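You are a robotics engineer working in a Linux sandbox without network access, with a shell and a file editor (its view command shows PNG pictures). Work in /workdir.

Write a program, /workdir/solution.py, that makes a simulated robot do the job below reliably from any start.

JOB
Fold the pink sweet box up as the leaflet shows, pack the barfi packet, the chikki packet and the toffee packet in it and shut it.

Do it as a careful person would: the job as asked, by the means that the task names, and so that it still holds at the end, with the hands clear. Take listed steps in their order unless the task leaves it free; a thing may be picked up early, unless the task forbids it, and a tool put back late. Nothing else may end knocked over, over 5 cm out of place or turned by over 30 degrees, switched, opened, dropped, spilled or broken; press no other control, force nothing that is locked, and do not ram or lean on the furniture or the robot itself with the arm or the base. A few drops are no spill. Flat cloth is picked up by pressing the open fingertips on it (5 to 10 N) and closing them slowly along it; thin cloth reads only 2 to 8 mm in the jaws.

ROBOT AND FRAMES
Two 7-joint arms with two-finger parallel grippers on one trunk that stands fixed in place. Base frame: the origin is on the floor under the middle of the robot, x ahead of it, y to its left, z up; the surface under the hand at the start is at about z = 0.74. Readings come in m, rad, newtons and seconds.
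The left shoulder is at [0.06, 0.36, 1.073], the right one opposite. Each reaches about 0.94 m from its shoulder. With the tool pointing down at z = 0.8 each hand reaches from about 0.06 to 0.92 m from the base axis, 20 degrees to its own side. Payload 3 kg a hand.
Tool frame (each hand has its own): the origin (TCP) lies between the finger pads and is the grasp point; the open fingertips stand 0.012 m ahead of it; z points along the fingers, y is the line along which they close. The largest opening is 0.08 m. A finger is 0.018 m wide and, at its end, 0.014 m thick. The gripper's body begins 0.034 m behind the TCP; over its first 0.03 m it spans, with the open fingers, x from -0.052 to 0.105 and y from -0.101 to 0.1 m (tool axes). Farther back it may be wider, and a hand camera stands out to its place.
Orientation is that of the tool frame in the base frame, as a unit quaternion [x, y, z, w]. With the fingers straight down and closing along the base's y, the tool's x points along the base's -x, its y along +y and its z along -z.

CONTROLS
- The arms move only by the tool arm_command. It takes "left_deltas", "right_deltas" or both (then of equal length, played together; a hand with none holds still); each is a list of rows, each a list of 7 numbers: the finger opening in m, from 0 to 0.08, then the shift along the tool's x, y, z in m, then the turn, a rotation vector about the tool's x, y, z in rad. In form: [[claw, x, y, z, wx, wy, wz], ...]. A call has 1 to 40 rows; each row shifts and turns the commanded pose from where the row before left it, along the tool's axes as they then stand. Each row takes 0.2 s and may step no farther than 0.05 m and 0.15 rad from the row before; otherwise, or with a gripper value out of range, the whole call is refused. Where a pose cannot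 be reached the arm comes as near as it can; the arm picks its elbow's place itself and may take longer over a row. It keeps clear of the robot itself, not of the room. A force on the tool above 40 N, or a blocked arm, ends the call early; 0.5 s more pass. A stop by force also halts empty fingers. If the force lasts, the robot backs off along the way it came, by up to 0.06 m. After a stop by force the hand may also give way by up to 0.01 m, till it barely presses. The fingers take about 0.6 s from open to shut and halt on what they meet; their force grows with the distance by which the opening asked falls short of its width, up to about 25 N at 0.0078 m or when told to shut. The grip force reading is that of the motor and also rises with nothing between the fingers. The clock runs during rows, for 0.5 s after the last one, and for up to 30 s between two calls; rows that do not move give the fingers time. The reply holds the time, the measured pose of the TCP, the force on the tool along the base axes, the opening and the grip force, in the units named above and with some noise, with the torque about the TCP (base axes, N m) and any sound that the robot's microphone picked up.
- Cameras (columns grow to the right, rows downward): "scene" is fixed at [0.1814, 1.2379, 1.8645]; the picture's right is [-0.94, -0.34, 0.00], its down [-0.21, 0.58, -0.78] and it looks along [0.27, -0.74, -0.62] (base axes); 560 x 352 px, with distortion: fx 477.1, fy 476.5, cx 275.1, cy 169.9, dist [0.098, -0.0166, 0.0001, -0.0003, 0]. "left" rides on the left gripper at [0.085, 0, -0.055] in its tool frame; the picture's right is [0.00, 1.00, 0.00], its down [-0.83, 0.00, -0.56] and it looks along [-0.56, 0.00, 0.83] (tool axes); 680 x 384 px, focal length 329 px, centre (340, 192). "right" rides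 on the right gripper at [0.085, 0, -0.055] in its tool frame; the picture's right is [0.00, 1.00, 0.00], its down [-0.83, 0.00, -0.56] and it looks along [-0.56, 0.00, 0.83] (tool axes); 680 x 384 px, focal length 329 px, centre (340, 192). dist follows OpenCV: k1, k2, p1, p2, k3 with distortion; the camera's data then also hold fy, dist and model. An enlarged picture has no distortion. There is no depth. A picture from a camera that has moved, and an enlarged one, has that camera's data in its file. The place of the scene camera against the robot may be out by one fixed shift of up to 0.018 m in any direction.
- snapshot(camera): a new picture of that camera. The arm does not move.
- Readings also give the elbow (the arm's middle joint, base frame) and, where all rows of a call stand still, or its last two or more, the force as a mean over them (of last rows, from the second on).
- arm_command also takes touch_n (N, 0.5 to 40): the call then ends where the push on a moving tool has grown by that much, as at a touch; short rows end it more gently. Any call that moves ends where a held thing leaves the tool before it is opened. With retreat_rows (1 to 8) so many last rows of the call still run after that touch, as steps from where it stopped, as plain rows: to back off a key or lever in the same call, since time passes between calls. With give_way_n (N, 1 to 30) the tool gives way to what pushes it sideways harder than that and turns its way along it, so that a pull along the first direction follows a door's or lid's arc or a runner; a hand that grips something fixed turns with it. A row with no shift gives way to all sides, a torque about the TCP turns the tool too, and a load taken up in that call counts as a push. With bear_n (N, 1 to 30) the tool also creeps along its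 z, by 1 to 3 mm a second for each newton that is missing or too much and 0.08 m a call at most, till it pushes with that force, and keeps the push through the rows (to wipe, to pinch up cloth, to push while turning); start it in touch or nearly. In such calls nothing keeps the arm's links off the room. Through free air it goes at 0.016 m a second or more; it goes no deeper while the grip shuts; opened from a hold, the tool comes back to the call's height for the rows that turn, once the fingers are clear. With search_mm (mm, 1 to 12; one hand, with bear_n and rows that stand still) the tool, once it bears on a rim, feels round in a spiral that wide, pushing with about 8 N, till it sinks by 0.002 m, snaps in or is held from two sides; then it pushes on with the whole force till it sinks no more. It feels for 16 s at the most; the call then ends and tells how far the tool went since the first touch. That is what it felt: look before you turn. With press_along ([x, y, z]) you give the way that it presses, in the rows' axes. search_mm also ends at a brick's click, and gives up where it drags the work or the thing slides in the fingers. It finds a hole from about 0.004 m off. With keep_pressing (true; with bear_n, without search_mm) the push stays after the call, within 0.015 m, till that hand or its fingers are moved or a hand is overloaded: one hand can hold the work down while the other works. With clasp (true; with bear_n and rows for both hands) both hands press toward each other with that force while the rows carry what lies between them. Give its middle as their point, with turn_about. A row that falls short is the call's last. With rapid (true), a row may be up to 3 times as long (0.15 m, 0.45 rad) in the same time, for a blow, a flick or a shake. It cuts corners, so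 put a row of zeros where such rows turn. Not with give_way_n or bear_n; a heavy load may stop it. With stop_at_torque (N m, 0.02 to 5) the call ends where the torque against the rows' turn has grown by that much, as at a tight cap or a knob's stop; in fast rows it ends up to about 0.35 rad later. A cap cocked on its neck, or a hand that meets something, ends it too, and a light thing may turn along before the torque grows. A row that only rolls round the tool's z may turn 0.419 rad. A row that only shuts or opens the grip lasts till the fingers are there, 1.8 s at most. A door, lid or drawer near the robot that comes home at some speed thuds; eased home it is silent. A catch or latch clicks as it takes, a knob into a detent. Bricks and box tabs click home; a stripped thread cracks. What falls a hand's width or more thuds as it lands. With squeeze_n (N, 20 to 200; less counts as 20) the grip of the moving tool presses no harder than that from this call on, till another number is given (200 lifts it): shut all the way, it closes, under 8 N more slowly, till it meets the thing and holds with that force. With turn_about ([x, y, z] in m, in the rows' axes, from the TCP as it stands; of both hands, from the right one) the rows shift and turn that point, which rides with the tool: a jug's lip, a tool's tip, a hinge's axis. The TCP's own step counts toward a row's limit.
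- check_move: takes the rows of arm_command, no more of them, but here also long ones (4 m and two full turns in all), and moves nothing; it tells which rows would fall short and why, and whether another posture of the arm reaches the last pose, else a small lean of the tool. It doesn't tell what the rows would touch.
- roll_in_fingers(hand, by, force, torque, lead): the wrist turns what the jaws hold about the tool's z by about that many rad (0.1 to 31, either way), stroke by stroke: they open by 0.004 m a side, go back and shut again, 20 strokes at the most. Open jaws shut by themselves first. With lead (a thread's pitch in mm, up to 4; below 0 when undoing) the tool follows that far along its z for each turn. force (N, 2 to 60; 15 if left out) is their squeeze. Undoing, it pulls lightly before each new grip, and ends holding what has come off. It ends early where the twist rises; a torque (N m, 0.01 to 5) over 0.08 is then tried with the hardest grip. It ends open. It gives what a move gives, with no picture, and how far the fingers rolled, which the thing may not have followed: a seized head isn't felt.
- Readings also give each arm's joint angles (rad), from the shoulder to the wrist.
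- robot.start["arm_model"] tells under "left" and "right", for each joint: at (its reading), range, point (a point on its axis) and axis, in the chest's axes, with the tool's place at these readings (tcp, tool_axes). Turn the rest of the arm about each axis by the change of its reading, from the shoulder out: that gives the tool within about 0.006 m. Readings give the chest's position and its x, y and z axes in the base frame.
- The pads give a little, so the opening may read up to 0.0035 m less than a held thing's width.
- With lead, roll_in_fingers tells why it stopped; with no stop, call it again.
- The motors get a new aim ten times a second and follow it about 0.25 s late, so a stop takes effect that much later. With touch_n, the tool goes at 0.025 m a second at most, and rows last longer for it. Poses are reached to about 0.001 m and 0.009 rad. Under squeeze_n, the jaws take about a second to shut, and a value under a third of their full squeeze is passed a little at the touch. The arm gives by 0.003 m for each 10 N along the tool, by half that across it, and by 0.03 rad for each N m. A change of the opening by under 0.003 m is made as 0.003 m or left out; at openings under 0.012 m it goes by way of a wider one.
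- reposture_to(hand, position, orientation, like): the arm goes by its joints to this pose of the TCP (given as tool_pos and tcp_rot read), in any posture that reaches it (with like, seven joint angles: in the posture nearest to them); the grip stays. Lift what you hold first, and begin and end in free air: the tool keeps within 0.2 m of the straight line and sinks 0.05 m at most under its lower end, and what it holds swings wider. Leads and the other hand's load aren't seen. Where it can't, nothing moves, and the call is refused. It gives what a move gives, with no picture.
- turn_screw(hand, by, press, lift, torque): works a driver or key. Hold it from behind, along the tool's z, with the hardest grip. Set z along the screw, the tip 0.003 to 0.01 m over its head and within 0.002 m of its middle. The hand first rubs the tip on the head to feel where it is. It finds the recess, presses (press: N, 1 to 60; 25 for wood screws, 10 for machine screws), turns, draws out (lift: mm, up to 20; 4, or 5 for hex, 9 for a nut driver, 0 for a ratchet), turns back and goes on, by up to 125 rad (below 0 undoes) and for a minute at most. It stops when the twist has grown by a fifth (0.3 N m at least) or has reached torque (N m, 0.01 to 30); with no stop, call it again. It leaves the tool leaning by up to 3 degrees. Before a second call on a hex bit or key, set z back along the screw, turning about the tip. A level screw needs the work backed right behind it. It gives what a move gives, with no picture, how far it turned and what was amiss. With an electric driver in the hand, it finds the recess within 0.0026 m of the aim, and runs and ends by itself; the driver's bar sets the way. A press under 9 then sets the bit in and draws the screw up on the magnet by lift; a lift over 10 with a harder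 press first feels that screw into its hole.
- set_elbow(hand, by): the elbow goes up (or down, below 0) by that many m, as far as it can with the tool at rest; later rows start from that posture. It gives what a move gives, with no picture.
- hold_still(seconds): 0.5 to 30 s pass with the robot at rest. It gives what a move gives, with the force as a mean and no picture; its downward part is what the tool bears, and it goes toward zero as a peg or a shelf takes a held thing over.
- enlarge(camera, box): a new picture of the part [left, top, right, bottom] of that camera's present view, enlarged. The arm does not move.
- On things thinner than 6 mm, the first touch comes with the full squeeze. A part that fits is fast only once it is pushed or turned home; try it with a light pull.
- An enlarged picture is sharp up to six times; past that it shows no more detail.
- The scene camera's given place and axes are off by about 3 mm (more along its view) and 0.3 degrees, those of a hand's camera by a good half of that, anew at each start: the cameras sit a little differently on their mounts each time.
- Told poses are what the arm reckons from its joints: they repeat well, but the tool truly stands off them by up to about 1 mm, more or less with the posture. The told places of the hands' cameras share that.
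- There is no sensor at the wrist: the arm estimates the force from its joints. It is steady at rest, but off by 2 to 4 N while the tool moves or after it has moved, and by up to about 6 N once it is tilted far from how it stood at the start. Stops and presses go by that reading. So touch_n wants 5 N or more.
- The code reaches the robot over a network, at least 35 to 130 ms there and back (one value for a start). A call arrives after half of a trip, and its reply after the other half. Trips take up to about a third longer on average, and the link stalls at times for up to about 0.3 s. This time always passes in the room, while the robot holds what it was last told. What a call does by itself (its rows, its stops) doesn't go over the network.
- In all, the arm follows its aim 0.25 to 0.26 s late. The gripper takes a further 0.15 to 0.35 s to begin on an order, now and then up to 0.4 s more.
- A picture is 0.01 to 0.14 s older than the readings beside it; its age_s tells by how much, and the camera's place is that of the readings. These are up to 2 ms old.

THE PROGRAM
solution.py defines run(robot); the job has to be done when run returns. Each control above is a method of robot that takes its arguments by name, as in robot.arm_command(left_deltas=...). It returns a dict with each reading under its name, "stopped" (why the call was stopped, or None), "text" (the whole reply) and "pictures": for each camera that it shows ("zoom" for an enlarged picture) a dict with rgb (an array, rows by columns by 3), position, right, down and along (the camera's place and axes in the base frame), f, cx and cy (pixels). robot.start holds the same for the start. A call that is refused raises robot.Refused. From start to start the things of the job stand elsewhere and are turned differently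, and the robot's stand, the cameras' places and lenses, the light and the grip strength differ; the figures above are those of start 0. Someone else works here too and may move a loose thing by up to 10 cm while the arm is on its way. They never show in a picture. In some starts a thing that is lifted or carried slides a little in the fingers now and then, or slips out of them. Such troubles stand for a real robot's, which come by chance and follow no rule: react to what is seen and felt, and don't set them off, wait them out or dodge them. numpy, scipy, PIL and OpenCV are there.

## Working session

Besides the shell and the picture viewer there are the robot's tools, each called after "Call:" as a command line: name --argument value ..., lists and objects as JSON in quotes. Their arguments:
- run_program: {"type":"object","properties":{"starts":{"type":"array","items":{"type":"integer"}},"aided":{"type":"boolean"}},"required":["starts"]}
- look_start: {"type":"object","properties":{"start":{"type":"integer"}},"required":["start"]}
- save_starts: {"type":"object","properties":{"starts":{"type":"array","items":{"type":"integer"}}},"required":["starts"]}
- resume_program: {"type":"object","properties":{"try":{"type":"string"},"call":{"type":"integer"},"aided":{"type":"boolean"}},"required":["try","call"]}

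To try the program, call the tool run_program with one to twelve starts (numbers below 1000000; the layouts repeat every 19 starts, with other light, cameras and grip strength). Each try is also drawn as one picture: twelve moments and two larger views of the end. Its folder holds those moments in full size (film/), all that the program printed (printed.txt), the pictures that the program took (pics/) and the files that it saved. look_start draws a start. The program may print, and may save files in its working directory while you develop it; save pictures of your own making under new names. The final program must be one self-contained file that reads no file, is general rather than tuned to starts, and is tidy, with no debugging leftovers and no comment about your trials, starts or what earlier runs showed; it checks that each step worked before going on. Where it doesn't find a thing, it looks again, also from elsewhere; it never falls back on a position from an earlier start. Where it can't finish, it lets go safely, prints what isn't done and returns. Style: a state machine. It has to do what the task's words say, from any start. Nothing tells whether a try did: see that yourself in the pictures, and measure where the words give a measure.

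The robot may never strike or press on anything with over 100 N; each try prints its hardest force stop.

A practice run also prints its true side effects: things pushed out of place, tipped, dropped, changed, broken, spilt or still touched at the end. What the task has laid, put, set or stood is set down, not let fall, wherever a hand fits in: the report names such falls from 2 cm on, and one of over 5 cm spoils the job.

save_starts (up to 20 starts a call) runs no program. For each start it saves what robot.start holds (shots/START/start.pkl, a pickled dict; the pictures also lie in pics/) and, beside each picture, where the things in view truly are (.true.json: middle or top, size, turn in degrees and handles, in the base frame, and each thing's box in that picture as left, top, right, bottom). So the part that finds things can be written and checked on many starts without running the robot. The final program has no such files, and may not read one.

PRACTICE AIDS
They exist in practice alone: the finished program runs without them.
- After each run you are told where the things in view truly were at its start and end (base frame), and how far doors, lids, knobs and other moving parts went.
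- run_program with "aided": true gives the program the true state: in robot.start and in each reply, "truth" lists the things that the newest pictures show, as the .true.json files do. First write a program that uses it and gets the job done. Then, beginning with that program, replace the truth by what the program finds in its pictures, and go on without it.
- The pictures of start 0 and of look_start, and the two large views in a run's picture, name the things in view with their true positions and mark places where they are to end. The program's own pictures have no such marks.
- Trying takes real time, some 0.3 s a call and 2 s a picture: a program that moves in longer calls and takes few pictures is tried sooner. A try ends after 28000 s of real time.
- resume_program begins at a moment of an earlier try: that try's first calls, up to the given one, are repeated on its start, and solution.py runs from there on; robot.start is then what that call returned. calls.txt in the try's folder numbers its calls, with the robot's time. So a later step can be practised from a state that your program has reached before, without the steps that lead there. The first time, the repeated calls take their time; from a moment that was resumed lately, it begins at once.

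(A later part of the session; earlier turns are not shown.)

```bash
cd /workdir && cat src/c_vision.py
```

```text
# ---------------------------------------------------------------- vision

class Picture:
    """A hand camera's picture; mount is the camera's offset (mm) and turn on its bracket."""

    def __init__(self, data, mount=np.zeros(6), hands=()):
        self.rgb = cv2.GaussianBlur(data["rgb"].astype(np.float32), (0, 0), 0.7)
        self.size = vec(*self.rgb.shape[1::-1])
        self.focal, self.centre = data["f"], vec(data["cx"], data["cy"]) - 0.5
        self.told = (1000 * np.array(data["position"]),
                     np.array([data["right"], data["down"], data["along"]]))
        self.hands = hands
        self.remount(mount)
        r, g, b = cv2.split(self.rgb)
        light, magenta = r + g + b + 30, np.minimum(r + b - 2 * g, r - g)
        self.layers = np.dstack([light, magenta, np.clip((magenta / light - 0.025) / 0.04, 0, 1)])

    def remount(self, mount):
        position, axes = self.told
        self.position, self.axes = position + mount[:3] @ axes, turn(mount[3:]) @ axes

    def project(self, points):
        q = (points - self.position) @ self.axes.T
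        return self.centre + self.focal * q[..., :2] / np.maximum(q[..., 2:], 1)

    def on_level(self, pixels, z):
        """Where the rays through these pixels meet a level plane."""
        rays = np.insert((pixels - self.centre) / self.focal, 2, 1, axis=-1) @ self.axes
        return self.position + rays * (z - self.position[2]) / np.minimum(rays[..., 2:], -1e-3)

    def shows(self, points, margin=4):
        """Which points lie within the picture and are not hidden by a hand."""
        pixels = self.project(points)
        seen = ((pixels > margin) & (pixels < self.size - margin)).all(-1)
        for tcp, R, blocks in self.hands:
            start = (self.position - tcp) @ R
            rays = (points - self.position) @ R + 1e-9
            for block in blocks:
                a, b = (block[:, 0] - start) / rays, (block[:, 1] - start) / rays
                enter, leave = np.minimum(a, b).max(-1), np.maximum(a, b).min(-1)
                seen &= ~((enter < leave) & (enter > 0) & (enter < 1))
        return seen

    def sample(self, pixels, image=None):
        xy = pixels.reshape(-1, pixels.shape[-2], 2).astype(np.float32)
        image = self.layers if image is None else image
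        values = cv2.remap(image, xy, None, cv2.INTER_LINEAR, borderMode=cv2.BORDER_REPLICATE)
        return values.reshape(pixels.shape[:-1] + image.shape[2:])

    def card_edges(self, pixels, normals, reach):
        """Along each normal: how far off the clearest edge of pink card is, and how clear."""
        steps = np.arange(-reach - 2.5, reach + 2.6, 0.5)
        light, magenta, pink = np.moveaxis(
            self.sample(pixels[:, None] + normals[:, None] * steps[:, None]), -1, 0)
        inside, outside = slice(2, -6), slice(6, -2)
        total = light[:, inside] + light[:, outside]
        hue = (magenta[:, inside] - magenta[:, outside]) / total / 0.025
        shade = np.abs(light[:, inside] - light[:, outside]) / total / 0.12
        return best_peaks(np.maximum(hue, shade) * pink[:, :-8], steps[4:-4], reach)


def best_peaks(response, steps, reach):
    """In each row the place and height of the best peak, near ones being preferred."""
    before, middle, after = response[:, :-2], response[:, 1:-1], response[:, 2:]
    worth = np.tanh(middle) * (1 - 0.4 * np.abs(steps[1:-1]) / reach)
    worth[(middle < before) | (middle < after)] = 0
    best = np.arange(len(worth)), worth.argmax(1)
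    bend = np.maximum(2 * middle[best] - before[best] - after[best], 1e-6)
    fine = np.clip((after[best] - before[best]) / bend / 2, -0.5, 0.5)
    return steps[1:-1][best[1]] + fine / 2, np.minimum(middle[best], 1) * (worth[best] > 0)


def least_squares_step(pixels_at, x, normals, offsets, weights, prior, spread):
    """One Gauss-Newton step that moves outline pixels along their normals onto found edges."""
    here = pixels_at(x)
    J = np.array([((pixels_at(x + 0.01 * e) - here) * normals).sum(1) / 0.01
                  for e in np.eye(len(x))]).T
    A = (J.T * weights) @ J + np.diag(spread ** -2.0)
    return x + np.linalg.solve(A, (J.T * weights) @ offsets + (prior - x) / spread ** 2)


class Card:
    """Points on the outlines and faces of the panels, to compare a box with a picture."""

    GRID_ZERO = vec(130, 250)

    def __init__(self):
        edges, faces = [], []
        self.masks = np.zeros((len(PANELS), 500, 430), np.uint8)
        for i, (_, point, axis, outline) in enumerate(PANELS.values()):
            corners = np.array(outline, float)
            cv2.fillPoly(self.masks[i], [np.round(corners + self.GRID_ZERO).astype(np.int32)], 1)
            way = np.sign(cv2.contourArea(corners.astype(np.float32), True))
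            for a, b in zip(corners, np.roll(corners, -1, 0)):
                length = np.linalg.norm(b - a)
                along, count = (b - a) / length, max(1, round(length / 6))
                for p in a + np.outer(np.arange(count) + 0.5, b - a) / count:
                    edges.append((i, *p, 0, way * along[1], -way * along[0], 0, self.crease(i, p)))
            core = cv2.erode(self.masks[i], np.ones((9, 9), np.uint8))[::12, ::12]
            faces += [(i, *(p * 12 - self.GRID_ZERO), 0) for p in np.argwhere(core)[:, ::-1]]
        edges, faces = np.array(edges), np.array(faces)
        self.edge_panel, self.edge_point = edges[:, 0].astype(int), edges[:, 1:4]
        self.edge_out, self.edge_crease = edges[:, 4:7], edges[:, 7].astype(int)
        self.face_panel, self.face_point = faces[:, 0].astype(int), faces[:, 1:]

    @staticmethod
    def crease(panel, p):
        """Number of the panel whose hinge runs through this outline point; 0 on a cut edge."""
        for k, (name, (parent, _, _, outline)) in enumerate(PANELS.items()):
            if parent and list(PANELS)[panel] in (name, parent):
                other = outline if k != panel else PANELS[parent][3]
                if cv2.pointPolygonTest(np.float32(other), tuple(p), True) > -0.6:
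                    return k
        return 0

    @staticmethod
    def place(frames, panel, points):
        return np.einsum("nij,nj->ni", frames[0][panel], points) + frames[1][panel]

    def visible(self, frames, picture, panel, points):
        """The points on the face that is turned to the camera, and which of them it sees."""
        R, t = frames
        eye = np.einsum("kji,kj->ki", R, picture.position - t)
        points = points + np.outer(np.sign(eye[panel, 2]) * HALF_CARD, Z)
        world = self.place(frames, panel, points)
        local = (world - t[:, None]) @ R
        face = (np.sign(eye[:, 2]) * HALF_CARD)[:, None]
        share = (face - local[..., 2]) / (eye[:, 2:] - local[..., 2] + 1e-9)
        hit = local[..., :2] + share[..., None] * (eye[:, None, :2] - local[..., :2])
        cell = np.clip(np.round(hit + self.GRID_ZERO), 0, (429, 499)).astype(int)
        covered = self.masks[np.arange(len(R))[:, None], cell[..., 1], cell[..., 0]] > 0
        return points, ~(covered & (share > 0.003) & (share < 1)).any(0) & picture.shows(world)

    def outline(self, box, picture):
        """The visible outline: panels, points on them, pixels, outward normals and weights."""
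        frames, panel = box.frames(), self.edge_panel
        bend = np.abs([0, *box.angles.values()])[self.edge_crease]
        mitred = self.edge_point + self.edge_out * HALF_CARD * sin(bend)[:, None]
        points, seen = self.visible(frames, picture, panel, mitred)
        pixels, inward, along = (picture.project(self.place(frames, panel, points + step))
                                 for step in (0, -self.edge_out, np.cross(Z, self.edge_out)))
        normals = (along - pixels)[:, ::-1] * (1, -1)
        length = np.linalg.norm(normals, axis=1) + 1e-9
        depth = ((pixels - inward) * normals).sum(1) / length
        normals *= (np.sign(depth) / length)[:, None]
        weights = np.where(self.edge_crease, 0.4, 1) * np.minimum(length, 1)
        keep = seen & (np.abs(depth) > 0.12) & ((bend > 35) | (self.edge_crease == 0))
        return panel[keep], points[keep], pixels[keep], normals[keep], weights[keep]

    def faces(self, box, picture):
        frames = box.frames()
        points, seen = self.visible(frames, picture, self.face_panel, self.face_point)
        return self.place(frames, self.face_panel, points)[seen]

    def evidence(self, box, picture):
        """How much of the picture speaks for this box, and the share of its outline found."""
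        _, _, pixels, normals, weights = self.outline(box, picture)
        faces = self.faces(box, picture)
        if len(pixels) < 10 or len(faces) < 10:
            return 0.0, 0.0
        found = picture.card_edges(pixels, normals, 1.5)[1] @ weights
        not_pink = (1 - picture.sample(picture.project(faces))[:, 2]).sum()
        return found - 0.3 * weights.sum() - 0.7 * not_pink, found / weights.sum()

    def edge_offsets(self, box, picture, reach):
        panel, points, pixels, normals, weights = self.outline(box, picture)
        if len(pixels) < 10:
            return panel, points, normals, 0 * weights, 0 * weights
        offsets, clear = picture.card_edges(pixels, normals, reach)
        return panel, points, normals, offsets, 0.5 * weights * clear ** 2 / (1 + (3 * offsets / reach) ** 2)

    def refine(self, box, picture, loose, reaches=(8, 6, 4, 3, 2, 2)):
        """Fit the box's place, and its creases within their spreads, to the picture's edges."""
        def build(x):
            return box.placed(*x[:3]).folded(dict(zip(loose, x[3:])))

        x = prior = vec(*box.origin[:2], box.yaw, *(box.angles[name] for name in loose))
        for reach in reaches:
            panel, points, *found = self.edge_offsets(build(x), picture, reach)
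            x = least_squares_step(
                lambda y: picture.project(self.place(build(y).frames(), panel, points)),
                x, *found, prior, vec(10, 10, 5, *loose.values()))
        return build(x)

    def scan(self, box, picture, creases, low, high):
        """The common fold of these creases that suits the picture best."""
        return max((box.folded(dict.fromkeys(creases, a)) for a in np.arange(low, high + 1, 2.5)),
                   key=lambda b: self.evidence(b, picture)[0])

    def track(self, box, picture, creases, span):
        """Fit a box that stands about right; the creases named may be anywhere in the span."""
        if box.angles["right inner wall"] > 45:
            loose, swinging = dict.fromkeys(("lid", "flap", "left wing", "right wing"), 3), ("lid", "flap")
        else:
            loose, swinging = {name: 3 for name in HINGES if "wall" not in name}, ("back", "front")
        box = self.refine(box, picture, loose)
        for name in swinging:
            if abs(box.angles[name]) > 10 and name not in creases:
                box = self.scan(box, picture, [name], box.angles[name] - 20, box.angles[name] + 20)
        if creases:
            box = self.scan(box, picture, creases, *span)
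        return self.refine(box, picture, loose, (6, 4, 3, 2, 2))

    def locate(self, box, picture, creases=(), span=None, shapes=({},), shift=110, swing=32):
        """The box as the picture shows it, moved or not, and the share of its outline found."""
        guesses = [box.folded(shape) for shape in shapes]
        found = [self.track(b, picture, creases, span) for b in guesses]
        if max(self.evidence(b, picture)[1] for b in found) < 0.7:
            found += [self.track(b, picture, creases, span)
                      for guess in guesses for b in self.search(guess, picture, shift, swing)]
        best = max(found, key=lambda b: self.evidence(b, picture)[0])
        return best, self.evidence(best, picture)[1]

    def search(self, box, picture, shift, swing):
        """Places near the box's own at which its faces best cover what is pink."""
        faces = box.from_base(self.place(box.frames(), self.face_panel, self.face_point))[::5]
        pink = cv2.GaussianBlur(picture.layers[..., 2], (0, 0), 3)
        pink[[0, -1]] = pink[:, [0, -1]] = 0.6
        steps = np.arange(-shift, shift + 1, 7.0)
        origins = box.origin + np.stack(np.meshgrid(steps, steps, 0), -1).reshape(-1, 3)
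        ranked = []
        for yaw in box.yaw + np.arange(-swing, swing + 1, 4.0):
            points = origins[:, None] + faces @ turn(Z, yaw).T
            cover = picture.sample(picture.project(points), pink).mean(1)
            ranked += [(cover[i], *origins[i, :2], yaw) for i in np.argsort(cover)[-12:]]
        places = []
        for _, *place in sorted(ranked, reverse=True):
            if len(places) < 6 and all(np.abs(np.subtract(place, p) * (1, 1, 2)).max() > 12 for p in places):
                places.append(place)
        return [box.placed(*place) for place in places]

    def calibrate(self, box, views):
        """From (side, picture) views of the flat blank: its place and both cameras' mounts."""
        def build(x):
            mounts = {LEFT: x[4:10], RIGHT: x[10:]}
            for side, picture in views:
                picture.remount(mounts[side])
            return Box(x[:3], x[3]), mounts

        def pixels_at(x):
            frames = build(x)[0].frames()
            return np.vstack([picture.project(self.place(frames, *edges[:2]))
                              for (_, picture), edges in zip(views, found)])

        x = prior = vec(*box.origin, box.yaw, *np.zeros(12))
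        spread = vec(20, 20, 0.8, 5, *2 * [1.6, 1.6, 3.5, 0.18, 0.18, 0.18])
        for reach in (10, 8, 6, 4, 3, 2, 2):
            found = [self.edge_offsets(build(x)[0], picture, reach) for _, picture in views]
            normals, offsets, weights = (np.concatenate([f[k] for f in found]) for k in (2, 3, 4))
            x = least_squares_step(pixels_at, x, normals, offsets, 0.4 * weights, prior, spread)
        return build(x)


def plan_grid(x0, x1, y0, y1, z, cell):
    return np.stack(np.meshgrid(np.arange(x0, x1, cell), np.arange(y0, y1, cell), z), -1)[:, :, 0]


def pink_middle(picture, z):
    """The middle of the largest pink patch on the table, or None."""
    grid = plan_grid(200, 1000, -500, 700, z, 4)
    pink = (picture.sample(picture.project(grid))[..., 2] > 0.7) & picture.shows(grid)
    count, labels, stats, _ = cv2.connectedComponentsWithStats(pink.astype(np.uint8))
    if count > 1 and stats[1:, cv2.CC_STAT_AREA].max() > 2000:
        return grid[labels == 1 + stats[1:, cv2.CC_STAT_AREA].argmax()].mean(0)
    return None


def leaflet_foot(picture, blank_faces, y0, y1):
    """The least x of the leaflet standing behind the blank, between y0 and y1."""
    x, _, z = blank_faces.mean(0)
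    grid = plan_grid(x + 60, x + 600, y0 - 300, y1 + 100, z, 4)
    light, _, pink = np.moveaxis(picture.sample(picture.project(grid)), -1, 0)
    card_light = np.median(picture.sample(picture.project(blank_faces))[:, 0])
    paper = ((light > 0.9 * card_light) & (pink < 0.7) & picture.shows(grid)).astype(np.uint8)
    paper = cv2.morphologyEx(paper, cv2.MORPH_OPEN, np.ones((3, 3)))
    paper = cv2.morphologyEx(paper, cv2.MORPH_CLOSE, np.ones((3, 3)))
    count, labels, stats, _ = cv2.connectedComponentsWithStats(paper)
    sheet = np.isin(labels, [k for k in range(1, count) if stats[k, cv2.CC_STAT_AREA] > 600])
    sheet &= (grid[..., 1] > y0) & (grid[..., 1] < y1)
    return grid[sheet][:, 0].min() if sheet.any() else np.inf


class Packet:
    """A flat packet with a coloured wrapper; a place is its top's middle and its yaw."""

    THICK, LABEL = 16.0, vec(0.93, 0.816, 0)

    def __init__(self, name, length, width, colour):
        self.name, self.length, self.width, self.colour = name, length, width, colour

    def wrapper(self, picture):
        """Per pixel: the wrapper's colour, from about 0 to 1, and how white it is."""
        light = picture.layers[..., 0]
        return np.dstack([self.colour(*cv2.split(picture.rgb), light) / light, picture.rgb.min(2) + 10])

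    def guess(self, picture, middle, reach):
        """The place round this middle where a rim of the packet's size and colour lies."""
        x, y, z = middle
        grid = plan_grid(x - reach, x + reach, y - reach, y + reach, z, 2)
        colour, light = np.moveaxis(picture.sample(picture.project(grid), self.wrapper(picture)), -1, 0)
        shown = picture.shows(grid)
        colour = np.float32(np.clip(colour, 0, 1) * shown)
        label = np.float32(np.clip(2 * light / np.median(light) - 2, 0, 1) * shown)
        offsets, best = plan_grid(-76, 77, -76, 77, 0, 2), (-np.inf, None)
        for yaw in range(0, 180, 5):
            beyond = (np.abs(offsets @ turn(Z, yaw))[..., :2] - (self.length / 2, self.width / 2)).max(-1)
            rim, around, inside = (np.float32(m) / m.sum() for m in (
                (beyond > -6) & (beyond < 2), (beyond > 8) & (beyond < 16), beyond < -6))
            coloured = cv2.filter2D(colour, -1, rim - around, borderType=cv2.BORDER_CONSTANT)
            labelled = cv2.filter2D(label, -1, inside - around, borderType=cv2.BORDER_CONSTANT)
            score = coloured * (1 + np.maximum(labelled, 0))
            if score.max() > best[0]:
                best = score.max(), vec(*grid.reshape(-1, 3)[score.argmax()], yaw)
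        return best[1]

    def outline(self, place, picture):
        """Points of the silhouette and the label's border, their outward ways, which are which."""
        eye = (picture.position - place[:3]) @ turn(Z, place[3])
        points, outward = [], []
        half = vec(self.length / 2, self.width / 2, 0)
        for out, along in ((U, V), (-U, V), (V, U), (-V, U)):
            low = -self.THICK * Z * ((eye - out * half) @ out > 0)
            for k in np.linspace(-0.8, 0.8, round(half @ along / 3)):
                p = (out + k * along) * half
                points += [p + low, p * self.LABEL]
                outward += [out, out]
        return np.array(points), np.array(outward), np.arange(len(points)) % 2 == 1

    def fit(self, picture, place):
        """The place fitted to the picture's edges, and the share of the outline found."""
        def world(x, local):
            return x[:3] + local @ turn(Z, x[3]).T

        image, x = self.wrapper(picture), place
        for reach in (16, 12, 9, 6, 4, 3, 2):
            points, outward, on_label = self.outline(x, picture)
            pixels, along = (picture.project(world(x, points + d)) for d in (0, np.cross(Z, outward)))
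            normals = (along - pixels)[:, ::-1] * (-1, 1)
            normals /= np.linalg.norm(normals, axis=1, keepdims=True) + 1e-9
            steps = np.arange(-reach - 1, reach + 1.1, 0.5)
            colour, light = np.moveaxis(
                picture.sample(pixels[:, None] + normals[:, None] * steps[:, None], image), -1, 0)
            darker = (light[:, :-2] - light[:, 2:]) / light.max(1, keepdims=True) / 0.12
            rim = np.clip(3 * np.roll(colour, -4, 1)[:, 1:-1] + 0.5, 0, 1)
            paler = (colour[:, :-2] - colour[:, 2:]) / 0.15 * np.clip(3 * colour[:, :-2] + 0.5, 0, 1)
            offsets, clear = best_peaks(np.where(on_label[:, None], darker * rim, paler), steps[1:-1], reach)
            shown = picture.shows(world(x, points))
            weights = shown * np.where(on_label, 1, 0.1) * clear ** 2 / (1 + (3 * offsets / reach) ** 2)
            x = least_squares_step(lambda y: picture.project(world(y, points)), x, normals, offsets,
                                   weights, place, vec(15, 15, 15, 8))
        return x, ((clear > 0.3) & shown).mean()


PACKETS = (
    Packet("barfi", 105, 54, lambda r, g, b, light: 7 * np.minimum(g - r, g - b) - 0.1 * light),
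    Packet("chikki", 110, 46, lambda r, g, b, light: 4 * np.min([r - b, 3 * (r - g), 4 * (g - b)], 0) - light),
    Packet("toffee", 95, 50, lambda r, g, b, light: 7 * np.minimum(b - r, b - g)))
```

```bash
cd /workdir && cat src/d_folds.py
```

```text
# ---------------------------------------------------------------- the folds
# Card springs back by about 60 degrees, so each crease is overfolded and held for a while.

def outer_edge(R, toward, opening):
    """The outer edge of the fingertip that lies toward this direction."""
    return vec(0, np.sign(toward @ R[:, 1]) * (opening / 2 + FINGER), 12)


def on_arc(hinge, outward, angle, radius, off=0.0):
    """A point of a panel that is folded up from the table; off is toward its outside."""
    return (vec(*hinge, HALF_CARD) + outward * (radius * cos(angle) + off * sin(angle))
            + Z * (radius * sin(angle) - off * cos(angle)))


def lift_edge(arms, side, hinge, outward, length, upright, newtons, opening, top, lean_rate):
    """Push a fingertip against a flat panel's free edge and take the edge up with it."""
    point, R = outer_edge(upright, -outward, opening), tilt(upright, -outward, 8)
    p = vec(*hinge, 0) + outward * (length + 6)
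    arms.travel(side, pose(p + 90 * Z, R, opening, point), pose(p + 8 * Z, R, None, point), step=30)
    arms.move(side, pose(p - 2.4 * Z, R, None, point), step=3)
    p[2] = max(arms.where(side, point)[2] - 0.2, -0.7)
    arms.move(side, pose(p, R, None, point))
    push = {"bear_n": newtons, "press_along": (R.T @ -outward).tolist()}
    arms.move(side, *7 * [pose(p, R, None, point)], **push)
    offset = arms.where(side, point) - on_arc(hinge, outward, 0, length)
    if offset @ outward > -8:
        arms.move(side, *[pose(on_arc(hinge, outward, a, length) + offset,
                               tilt(upright, -outward, 8 + lean_rate * a), None, point)
                          for a in range(4, top + 1, 4)], **push)
    arms.travel(side, pose(arms.where(side, point) + 30 * outward + 5 * Z, upright, None, point), step=10)


def push_front_over(arms, side):
    """Get a finger under the lifted front wall and push the wall well past upright."""
    hinge, R = (-HINGE_U, 50 * side), facing(90 * side)

    def at(angle, radius=59.4, shift=0):
        p = on_arc(hinge, -U, angle, radius, HALF_CARD)
        if angle < 90 and radius < 70:
            p = on_arc(hinge, -U, angle, 70.4, HALF_CARD) + U
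            p[2] = max(2.5, p[2] - 10)
        return pose(p + shift, R, 80, outer_edge(R, U, 80))

    arms.travel(side, at(10, shift=90 * Z - 9 * U), at(10, shift=-9 * U), step=25)
    arms.move(side, *[at(a) for a in range(10, 143, 6)], step=8)
    arms.wait(7)
    arms.move(side, at(127), at(107, 62), at(92, 67), at(80, 95), step=10)


def hook_back_up(arms):
    """With the front wall in the right hand: tip the blank and get the left jaws round the flap."""
    def hook(u, v, z, lean):
        return pose((u, v, z), turn(Z, 12) @ facing(180, 0, lean), 80, (9, 40, 0))

    def tipped(angle, slack):
        Q = turn(V, angle)
        p = vec(-HINGE_U + 348 * (1 - cos(angle)) - slack, 0, HALF_CARD + 348 * sin(angle))
        return pose(p + Q @ (-1, -62, 45), Q @ facing(-90, 0, -18))

    arms.travel(LEFT, hook(220, 230, 140, 40))
    arms.move(RIGHT, tipped(3, 3), tipped(8, 8), tipped(16, 8), tipped(24, 8), tipped(32, 8), step=15, swing=2.5)
    arms.travel(LEFT, hook(255, 150, 60, 40), hook(255, 110, 23, 40))
    arms.move(LEFT, hook(247, 77, 23, 40), step=6)
    if arms.width(RIGHT) < 1.5:
        raise Failed("the front wall slipped from the fingers")
    way_down = ((28, 34, 46), (22, 48, 58), (14, 60, 70), (6, 70, 80), (0, 70, 80))
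    arms.move_both({LEFT: [hook(255 - a / 4, 77, z, lean) for a, z, lean in way_down],
                    RIGHT: [tipped(a, a / 4) for a, _, _ in way_down]}, step=12)


def swing_back_up(arms):
    """With the flap in the left jaws and the floor held: swing the back wall upright."""
    def at(angle, shift=0):
        return pose(on_arc((HINGE_U, 77), U, angle, 201) + shift,
                    turn(Z, 12) @ facing(180, 0, max(70, 85 - angle / 4)), 80, (9, 40, 0))

    arms.move(LEFT, *[at(a) for a in range(28, 99, 10)], step=25)
    arms.wait(4)
    arms.move(LEFT, *[at(a) for a in range(88, 41, -10)], step=25)
    arms.move(LEFT, at(43, vec(0, 90, 10)), pose((130, 230, 270), facing(180, 0, 20)))


def push_back_over(arms):
    """Reach behind the half-raised lid and push the back wall well past upright."""
    def behind(p, azimuth=0, lean=0):
        return pose(p, facing(azimuth, lean), 0, (-9, 0, 12.6))

    def at(angle, radius):
        return behind(on_arc((HINGE_U, 15), U, angle, radius, HALF_CARD), 0, np.clip(angle / 4 - 10, 0, 20))

    swing = [at(a, 218) for a in range(41, 122, 8)]
    slide = [at(121 + 9 * k, 218 - 160 * k) for k in (0.25, 0.5, 0.75, 1)]
    arms.travel(LEFT, pose((130, 130, 290), facing(90), 0), behind((190, 60, 250), 30),
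                behind((255, 15, 195)), behind((255, 15, 120)))
    arms.move(LEFT, *swing, step=25)
    arms.move(LEFT, *slide, step=15)
    arms.move(LEFT, at(138, 58), at(146, 58), at(154, 58), step=2)
    arms.wait(7)
    arms.move(LEFT, *slide[::-1], *swing[:3:-1], step=25)
    arms.move(LEFT, behind((130, 15, 275), 0, 8), behind((60, 200, 290), 60))


# ear angle: turn of the hand, its lean, height, radius, opening, outward lean, back wall's angle
BACK_EAR_PATH = np.array([
    [-5, 0, 42, 42, 40, 44, 0, 83], [15, 5, 38, 43, 40, 36, 0, 86], [30, 22, 29, 46, 39, 24, 0, 87],
    [45, 42, 21, 44, 39, 20, 0, 87], [60, 62, 15, 43, 39, 20, 0, 86], [90, 90, 8, 40, 40, 20, 6, 82],
    [120, 90, 4, 39, 41, 20, 12, 75], [150, 90, 3, 39, 42, 20, 12, 71]], float)


def fold_back_ear(arms, side):
    """Take the ear between the fingers, under the lid's wing, and turn it inward."""
    def at(angle, shift=0):
        swivel, lean, z, radius, opening, out, wall = (
            np.interp(angle, BACK_EAR_PATH[:, 0], column) for column in BACK_EAR_PATH.T[1:])
        R = tilt(facing(side * (90 + swivel)), vec(-sin(swivel), side * cos(swivel), 0), lean)
        R = tilt(R, side * V, out)
        ahead = radius * sin(angle) - HALF_CARD * cos(angle)
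        p = vec(HINGE_U + ((z - HALF_CARD) * cos(wall) - ahead) / sin(wall),
                side * (EAR_V + radius * cos(angle) + HALF_CARD * sin(angle)), z)
        rear = np.sign(vec(cos(swivel), side * sin(swivel), 0) @ R[:, 1])
        return pose(p + shift, R, opening, (-9 * np.clip((angle - swivel) / 10, 0, 1), rear * opening / 2, 12))

    R, back = facing(90 * side, 0, 42 * side), arms.box.angles["back"]
    ear = min(arms.box.angles[f"{NAME[side]} back ear"], -5)
    u = HINGE_U - 22 + 45 * (cos(back) - sin(ear)) / sin(back)
    arms.travel(side, pose((u, 170 * side, 120), R, 80), pose((u, 162 * side, 46), R),
                pose((u, 130 * side, 42), R), step=25)
    arms.set_jaws(side, 44)
    for first, last in ((-5, 30), (30, 60), (60, 90), (90, 149)):
        arms.move(side, *[at(a) for a in np.linspace(first, last, 5)], step=8)
    arms.wait(6)
    R = facing(180, -6, 14 * side)
    arms.move(side, at(120), at(90), at(90, vec(-20, 0, 5)), pose((0, 82 * side, 82), R),
              pose((-5, 175 * side, 100), R), step=12)
    arms.move(side, pose((-30, 190 * side, 140), facing(90 * side, 0, 10 * side)))


def fold_front_ear(arms, side, top=148):
    """Sweep the ear inward with one finger, then squeeze it toward the front wall."""
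    R, z = facing(90 * side, 0, 6 * side), 36

    def at(angle, shift=0):
        u = -HINGE_U + 39 * sin(angle) - HALF_CARD * cos(angle)
        u -= 30 + FINGER / 2 * (1 + np.clip(4 * cos(angle), -1, 1))
        v = EAR_V + 39 * cos(angle) + HALF_CARD * sin(angle) + 9 * min(4 * sin(angle), 1)
        return pose(vec(u, side * v, z) + shift, R, 60)

    gap = 2 * HALF_CARD + 39 * sin(top)
    arms.travel(side, at(0, 80 * Z - 12 * U), at(0, -12 * U), step=30)
    arms.move(side, *[at(a) for a in range(0, 121, 10)], step=8)
    arms.move(side, pose((gap / 2 - 55.4, side * (EAR_V + 9 + 39 * cos(top)), z), R, gap), step=2)
    arms.wait(7)
    arms.move(side, pose((-45, 80 * side, z), R, 40), step=3)
    arms.move(side, pose((-45, 112 * side, z), R), step=8)
    arms.move(side, pose((-45, 112 * side, 100), R), pose((-45, 170 * side, 140), R), step=20)


def pull_back_upright(arms, side):
    """Draw the back wall forward by the lid's wing, so that its ears stand level."""
    R = facing(90 * side, 0, 12 * side)

    def at(u, v, z):
        return pose((u, side * v, z), R, 80, (0, 40 * np.sign(R[0, 1]), 12))

    arms.travel(side, at(60, 190, 170), at(125, 175, 125), at(125, 122, 125), step=30)
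    arms.move(side, at(42, 122, 125), step=12)
    arms.move(side, at(85, 122, 125), at(85, 175, 130), step=15)


def raise_side(arms, side):
    """Raise the side panel with the inner finger, then stand it up with the outer one."""
    def inner(v, z, lean=0):
        return pose((-4, side * v, z), facing(180, 0, side * lean), 65, (0, -side * (32.5 + FINGER), 12))

    def outer(v, z, lean, opening):
        return pose((-4, side * v, z), facing(180, 0, side * lean), opening, (0, side * opening / 2, 12))

    lift_edge(arms, side, (0, 167 * side), side * V, 72.3, facing(180), 8, 65, 64, 0.35)
    arms.move(side, inner(250, 30), inner(250, 5), step=10)
    arms.move(side, inner(236, 5), inner(231, 13), inner(226, 28, 4), step=5)
    arms.move(side, inner(217, 50, 10), inner(204, 71, 17), inner(185, 90, 25), inner(159, 105, 33),
              inner(128, 112, 40), inner(98, 108, 45), step=8)
    arms.move(side, outer(125, 43, 45, 65), outer(110, 45, 45, 70), outer(98, 45, 45, 80),
              outer(99, 36, 37, 80), step=8)


def crease_wall_top(arms, side):
    """Roll the palm over the wall's narrow top, so that both of its creases give."""
    R = facing(180, 0, 28 * side)
    arms.move(side, pose((-4, 89 * side, 86), R, None, PALM), step=8)
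    arms.move(side, pose((-4, 89 * side, 72), R, None, PALM), step=3, touch_n=6)
    for lean, inward, down, rounds in ((28, 3, 13, 8), (21, 2, 15, 2), (14, 1, 17, 2), (8, 0, 19, 2), (3, -2, 21, 5)):
        arms.palm_press(side, side * V, inward, down, facing(180, 0, lean * side), rounds)
    arms.wait(4)


def seat_wall(arms, side):
    """Pinch the double wall till its tabs are over the slots, then press them home with the palm."""
    R = facing(180)

    def astride(z, opening):
        return pose((-4, side * (97 - opening / 2), z), R, opening)

    arms.move(side, pose((-4, arms.where(side, PALM)[1], 33), R), step=3)
    arms.move(side, astride(32, 50), astride(31, 28), step=2)
    arms.move(side, *[astride(31 + k, 28 - 2.2 * k) for k in range(1, 8)])
    for _ in range(3):
        arms.nudge(side, -0.5 * side * V, 0)
        for _ in range(4):
            if arms.width(side) > 11.8:
                arms.nudge(side, 2 * Z)
                arms.nudge(side, -2 * Z)
        arms.bear_down(side, 0, rounds=2)
        arms.nudge(side, 0.8 * side * V - 0.5 * Z, 10.2)
        arms.palm_press(side, -side * V, 5, 23, R, 12)
        if arms.sounds.count("click") > 1:
            break
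    arms.move(side, pose(arms.where(side) + 2 * Z, R, 24))
    arms.rise(side, 110)


def fold_wing(arms, side, top=155):
    """With the hand on its side, sweep the upright lid's wing in and squeeze it to the lid."""
    R = facing(90 * side, 0, 80 * side)

    def at(angle, radius, opening, du=0, dv=0):
        p = (HINGE_U - radius * sin(angle) + HALF_CARD * cos(angle) + du,
             side * (83.6 + radius * cos(angle) + HALF_CARD * sin(angle) + dv), 133)
        return pose(p, R, opening, (0, -np.sign(R[0, 1]) * (opening / 2 + FINGER * (angle <= 90)), 12.6))

    for lean in (10, 35, 55, 70):
        arms.move(side, pose((40, 190 * side, 175), facing(90 * side, 0, lean * side), 60))
        arms.raise_elbow(side)
    arms.travel(side, at(0, 45, 60, 14, 40), at(0, 45, 60, 14), step=30)
    arms.move(side, *[at(*row) for row in (
        (0, 45, 60), (15, 45, 60, -3), (30, 45, 60, -5), (45, 46, 60, -5), (60, 47, 60, -4), (75, 49, 60, -2),
        (90, 50, 60), (105, 38, 60), (120, 40, 60))], step=6)
    arms.move(side, at(130, 39, 52), at(140, 39, 40), at(148, 39, 29),
              at(top, 39, 2 * HALF_CARD + 39 * sin(top)), step=4)
    arms.wait(6)
    arms.move(side, at(140, 39, 40), at(120, 40, 60), at(95, 38, 60), at(95, 38, 60, 0, 70),
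              pose((20, 190 * side, 175), facing(90 * side, 0, 40 * side)), step=20)


def on_lid(lid, radius):
    """A point on the lid of the finished tray; at 0 the lid stands upright, at 90 it is shut."""
    return vec(HINGE_U - radius * sin(lid), 0, RIM_Z + radius * cos(lid))


def fold_flap(arms):
    """Pinch the flap and keep it upright while the lid is laid back: that folds both creases."""
    def at(lid, lean=0, opening=None, lift=0):
        return pose(on_lid(lid, LID_LENGTH) + vec(-32 * sin(lean), 41, 32 * cos(lean) + lift),
                    facing(90, -lean), opening)

    lid, flap = arms.box.angles["lid"], arms.box.angles["flap"]
    arms.travel(LEFT, pose((20, 170, 270), facing(90), 50), at(lid, lift=62), step=30)
    arms.move(LEFT, at(lid, (lid + flap) / 2), step=20)
    arms.set_jaws(LEFT, 0)
    if arms.width(LEFT) < 1.5:
        raise Failed("the flap is not between the fingers")
    arms.move(LEFT, *[at(a) for a in np.linspace(lid, -90, 10)[1:]], at(-100, 7), at(-108, 15), at(-108, 22),
              step=12)
    arms.wait(6)
    arms.move(LEFT, at(-100, 10), at(-90, 3), at(-80), at(-70), step=12)
    arms.set_jaws(LEFT, 40)
    arms.rise(LEFT, 230)


def flap_guide(lid, flap, lean, radius=None, shift=0):
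    """The left jaws astride the flap's crease: one finger drives the lid, one curls the flap."""
    if radius is None and lid + lean < 0:
        radius = 47 / sin(lid + flap + lean)
    elif radius is None:
        radius = (50 * cos(lid + lean) - 2.5) / sin(flap)
    a = lid + flap
    p = on_lid(lid, LID_LENGTH) + min(radius, 49) * vec(-sin(a), 0, cos(a)) + HALF_CARD * vec(cos(a), 0, sin(a))
    p += vec(cos(lean), 0, -sin(lean)) * (25 + FINGER * np.clip((90 - lean - a) / 20, 0, 1))
    return pose(p + 30 * V + shift, facing(90, lean), 50, (0, 0, 12.6))


def lid_touch(lid, radius, lean, opening, finger, v):
    """A finger's front edge on the lid; finger is that edge's place across the hand."""
    p = on_lid(lid, radius) + HALF_CARD * vec(cos(lid), 0, sin(lid))
    return pose(p + v * V, facing(90, lean), opening, (0, finger * np.sign(facing(90)[0, 1]), 12.6))


# lid's angle, flap's angle, lean of the hand
TUCK_PATH = ((-35, 112, 25), (-28, 115, 24), (-15, 116, 21), (0, 117, 18), (10, 118, 14), (20, 119, 10),
             (30, 120, 3), (40, 120, -4), (46, 121, -9), (52, 121, -14), (56, 119, -17), (60, 115, -20))


def catch_lid(arms):
    """Get the fingers astride the flap's crease and curl the flap; gives the lid's angle then."""
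    lid, flap = arms.box.angles["lid"], arms.box.angles["flap"]
    if lid < -45:
        path = [(lid, flap, 0, 46), (-52, 85, 10, 47), (-45, 100, 18, 47), *TUCK_PATH[:2]]
    else:
        lids, _, leans = np.transpose(TUCK_PATH)
        lean = np.interp(lid + 12, lids, leans)
        path = [(lid, flap, lean), (lid + 8, 97, lean), (lid + 12, 116, lean)]
    arms.travel(LEFT, pose((90, 150, 280), facing(90), 50), flap_guide(*path[0], shift=8 * U + 60 * Z),
                flap_guide(*path[0], shift=8 * U + 6 * Z))
    arms.move(LEFT, *[flap_guide(*row) for row in path], step=8)
    return path[-1][0]


def tuck_flap(arms, lid):
    """Lower the lid from this angle till the flap is well behind the front wall."""
    arms.move(LEFT, *[flap_guide(*row) for row in TUCK_PATH if row[0] > lid], step=6)
    arms.move(LEFT, lid_touch(64, 57, -15, 50, 25, 30), lid_touch(70, 57, -8, 50, 25, 30), step=3)
    arms.wait(2)
    arms.nudge(LEFT, 20 * Z - 4 * U)
    arms.rise(LEFT, 200)


def press_lid(arms):
    """Press the tucked lid down level with the rim."""
    def at(lid):
        return lid_touch(lid, 88, 0, 0, -FINGER, 0)

    lid = min(arms.box.angles["lid"], 84)
    arms.travel(LEFT, pose((-20, 120, 200), facing(90), 0), at(lid - 35), at(lid - 8), step=25)
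    arms.move(LEFT, *[at(a) for a in np.linspace(lid, 92, 6)], step=3)
    arms.wait(6)
    arms.nudge(LEFT, 15 * Z)
    arms.rise(LEFT, 200)


# ---------------------------------------------------------------- packets out of place

def drag_packet(arms, top, shift):
    """Press the shut fingers on a packet's top and draw it aside, the wrist leaning off the box."""
    R = facing(90, 0, -28)
    arms.rise(RIGHT, 100)
    arms.travel(RIGHT, pose(top + (0, -50, 120), R, 0), pose(top + 20 * Z, R), step=25)
    if arms.move(RIGHT, pose(top - 8 * Z, R), step=2, touch_n=6):
        arms.nudge(RIGHT, -Z)
        arms.nudge(RIGHT, shift, step=6, bear_n=7, press_along=(R.T @ -Z).tolist())
    arms.nudge(RIGHT, 40 * Z, step=10)
    arms.travel(RIGHT, pose(arms.where(RIGHT) + (0, -30, 100), R))


def sweep_rim(arms, u):
    """Push a packet that has come to lie on the right wall's rim on into the box."""
    R, start = facing(90), vec(np.clip(u, -35, 35), -175, RIM_Z + 7)
    arms.travel(RIGHT, pose(start + 70 * Z, R, 0), pose(start, R), step=20)
    arms.move(RIGHT, pose(start + 115 * V, R), step=5, touch_n=8)
    arms.nudge(RIGHT, -10 * V)
    arms.rise(RIGHT, 170)
```

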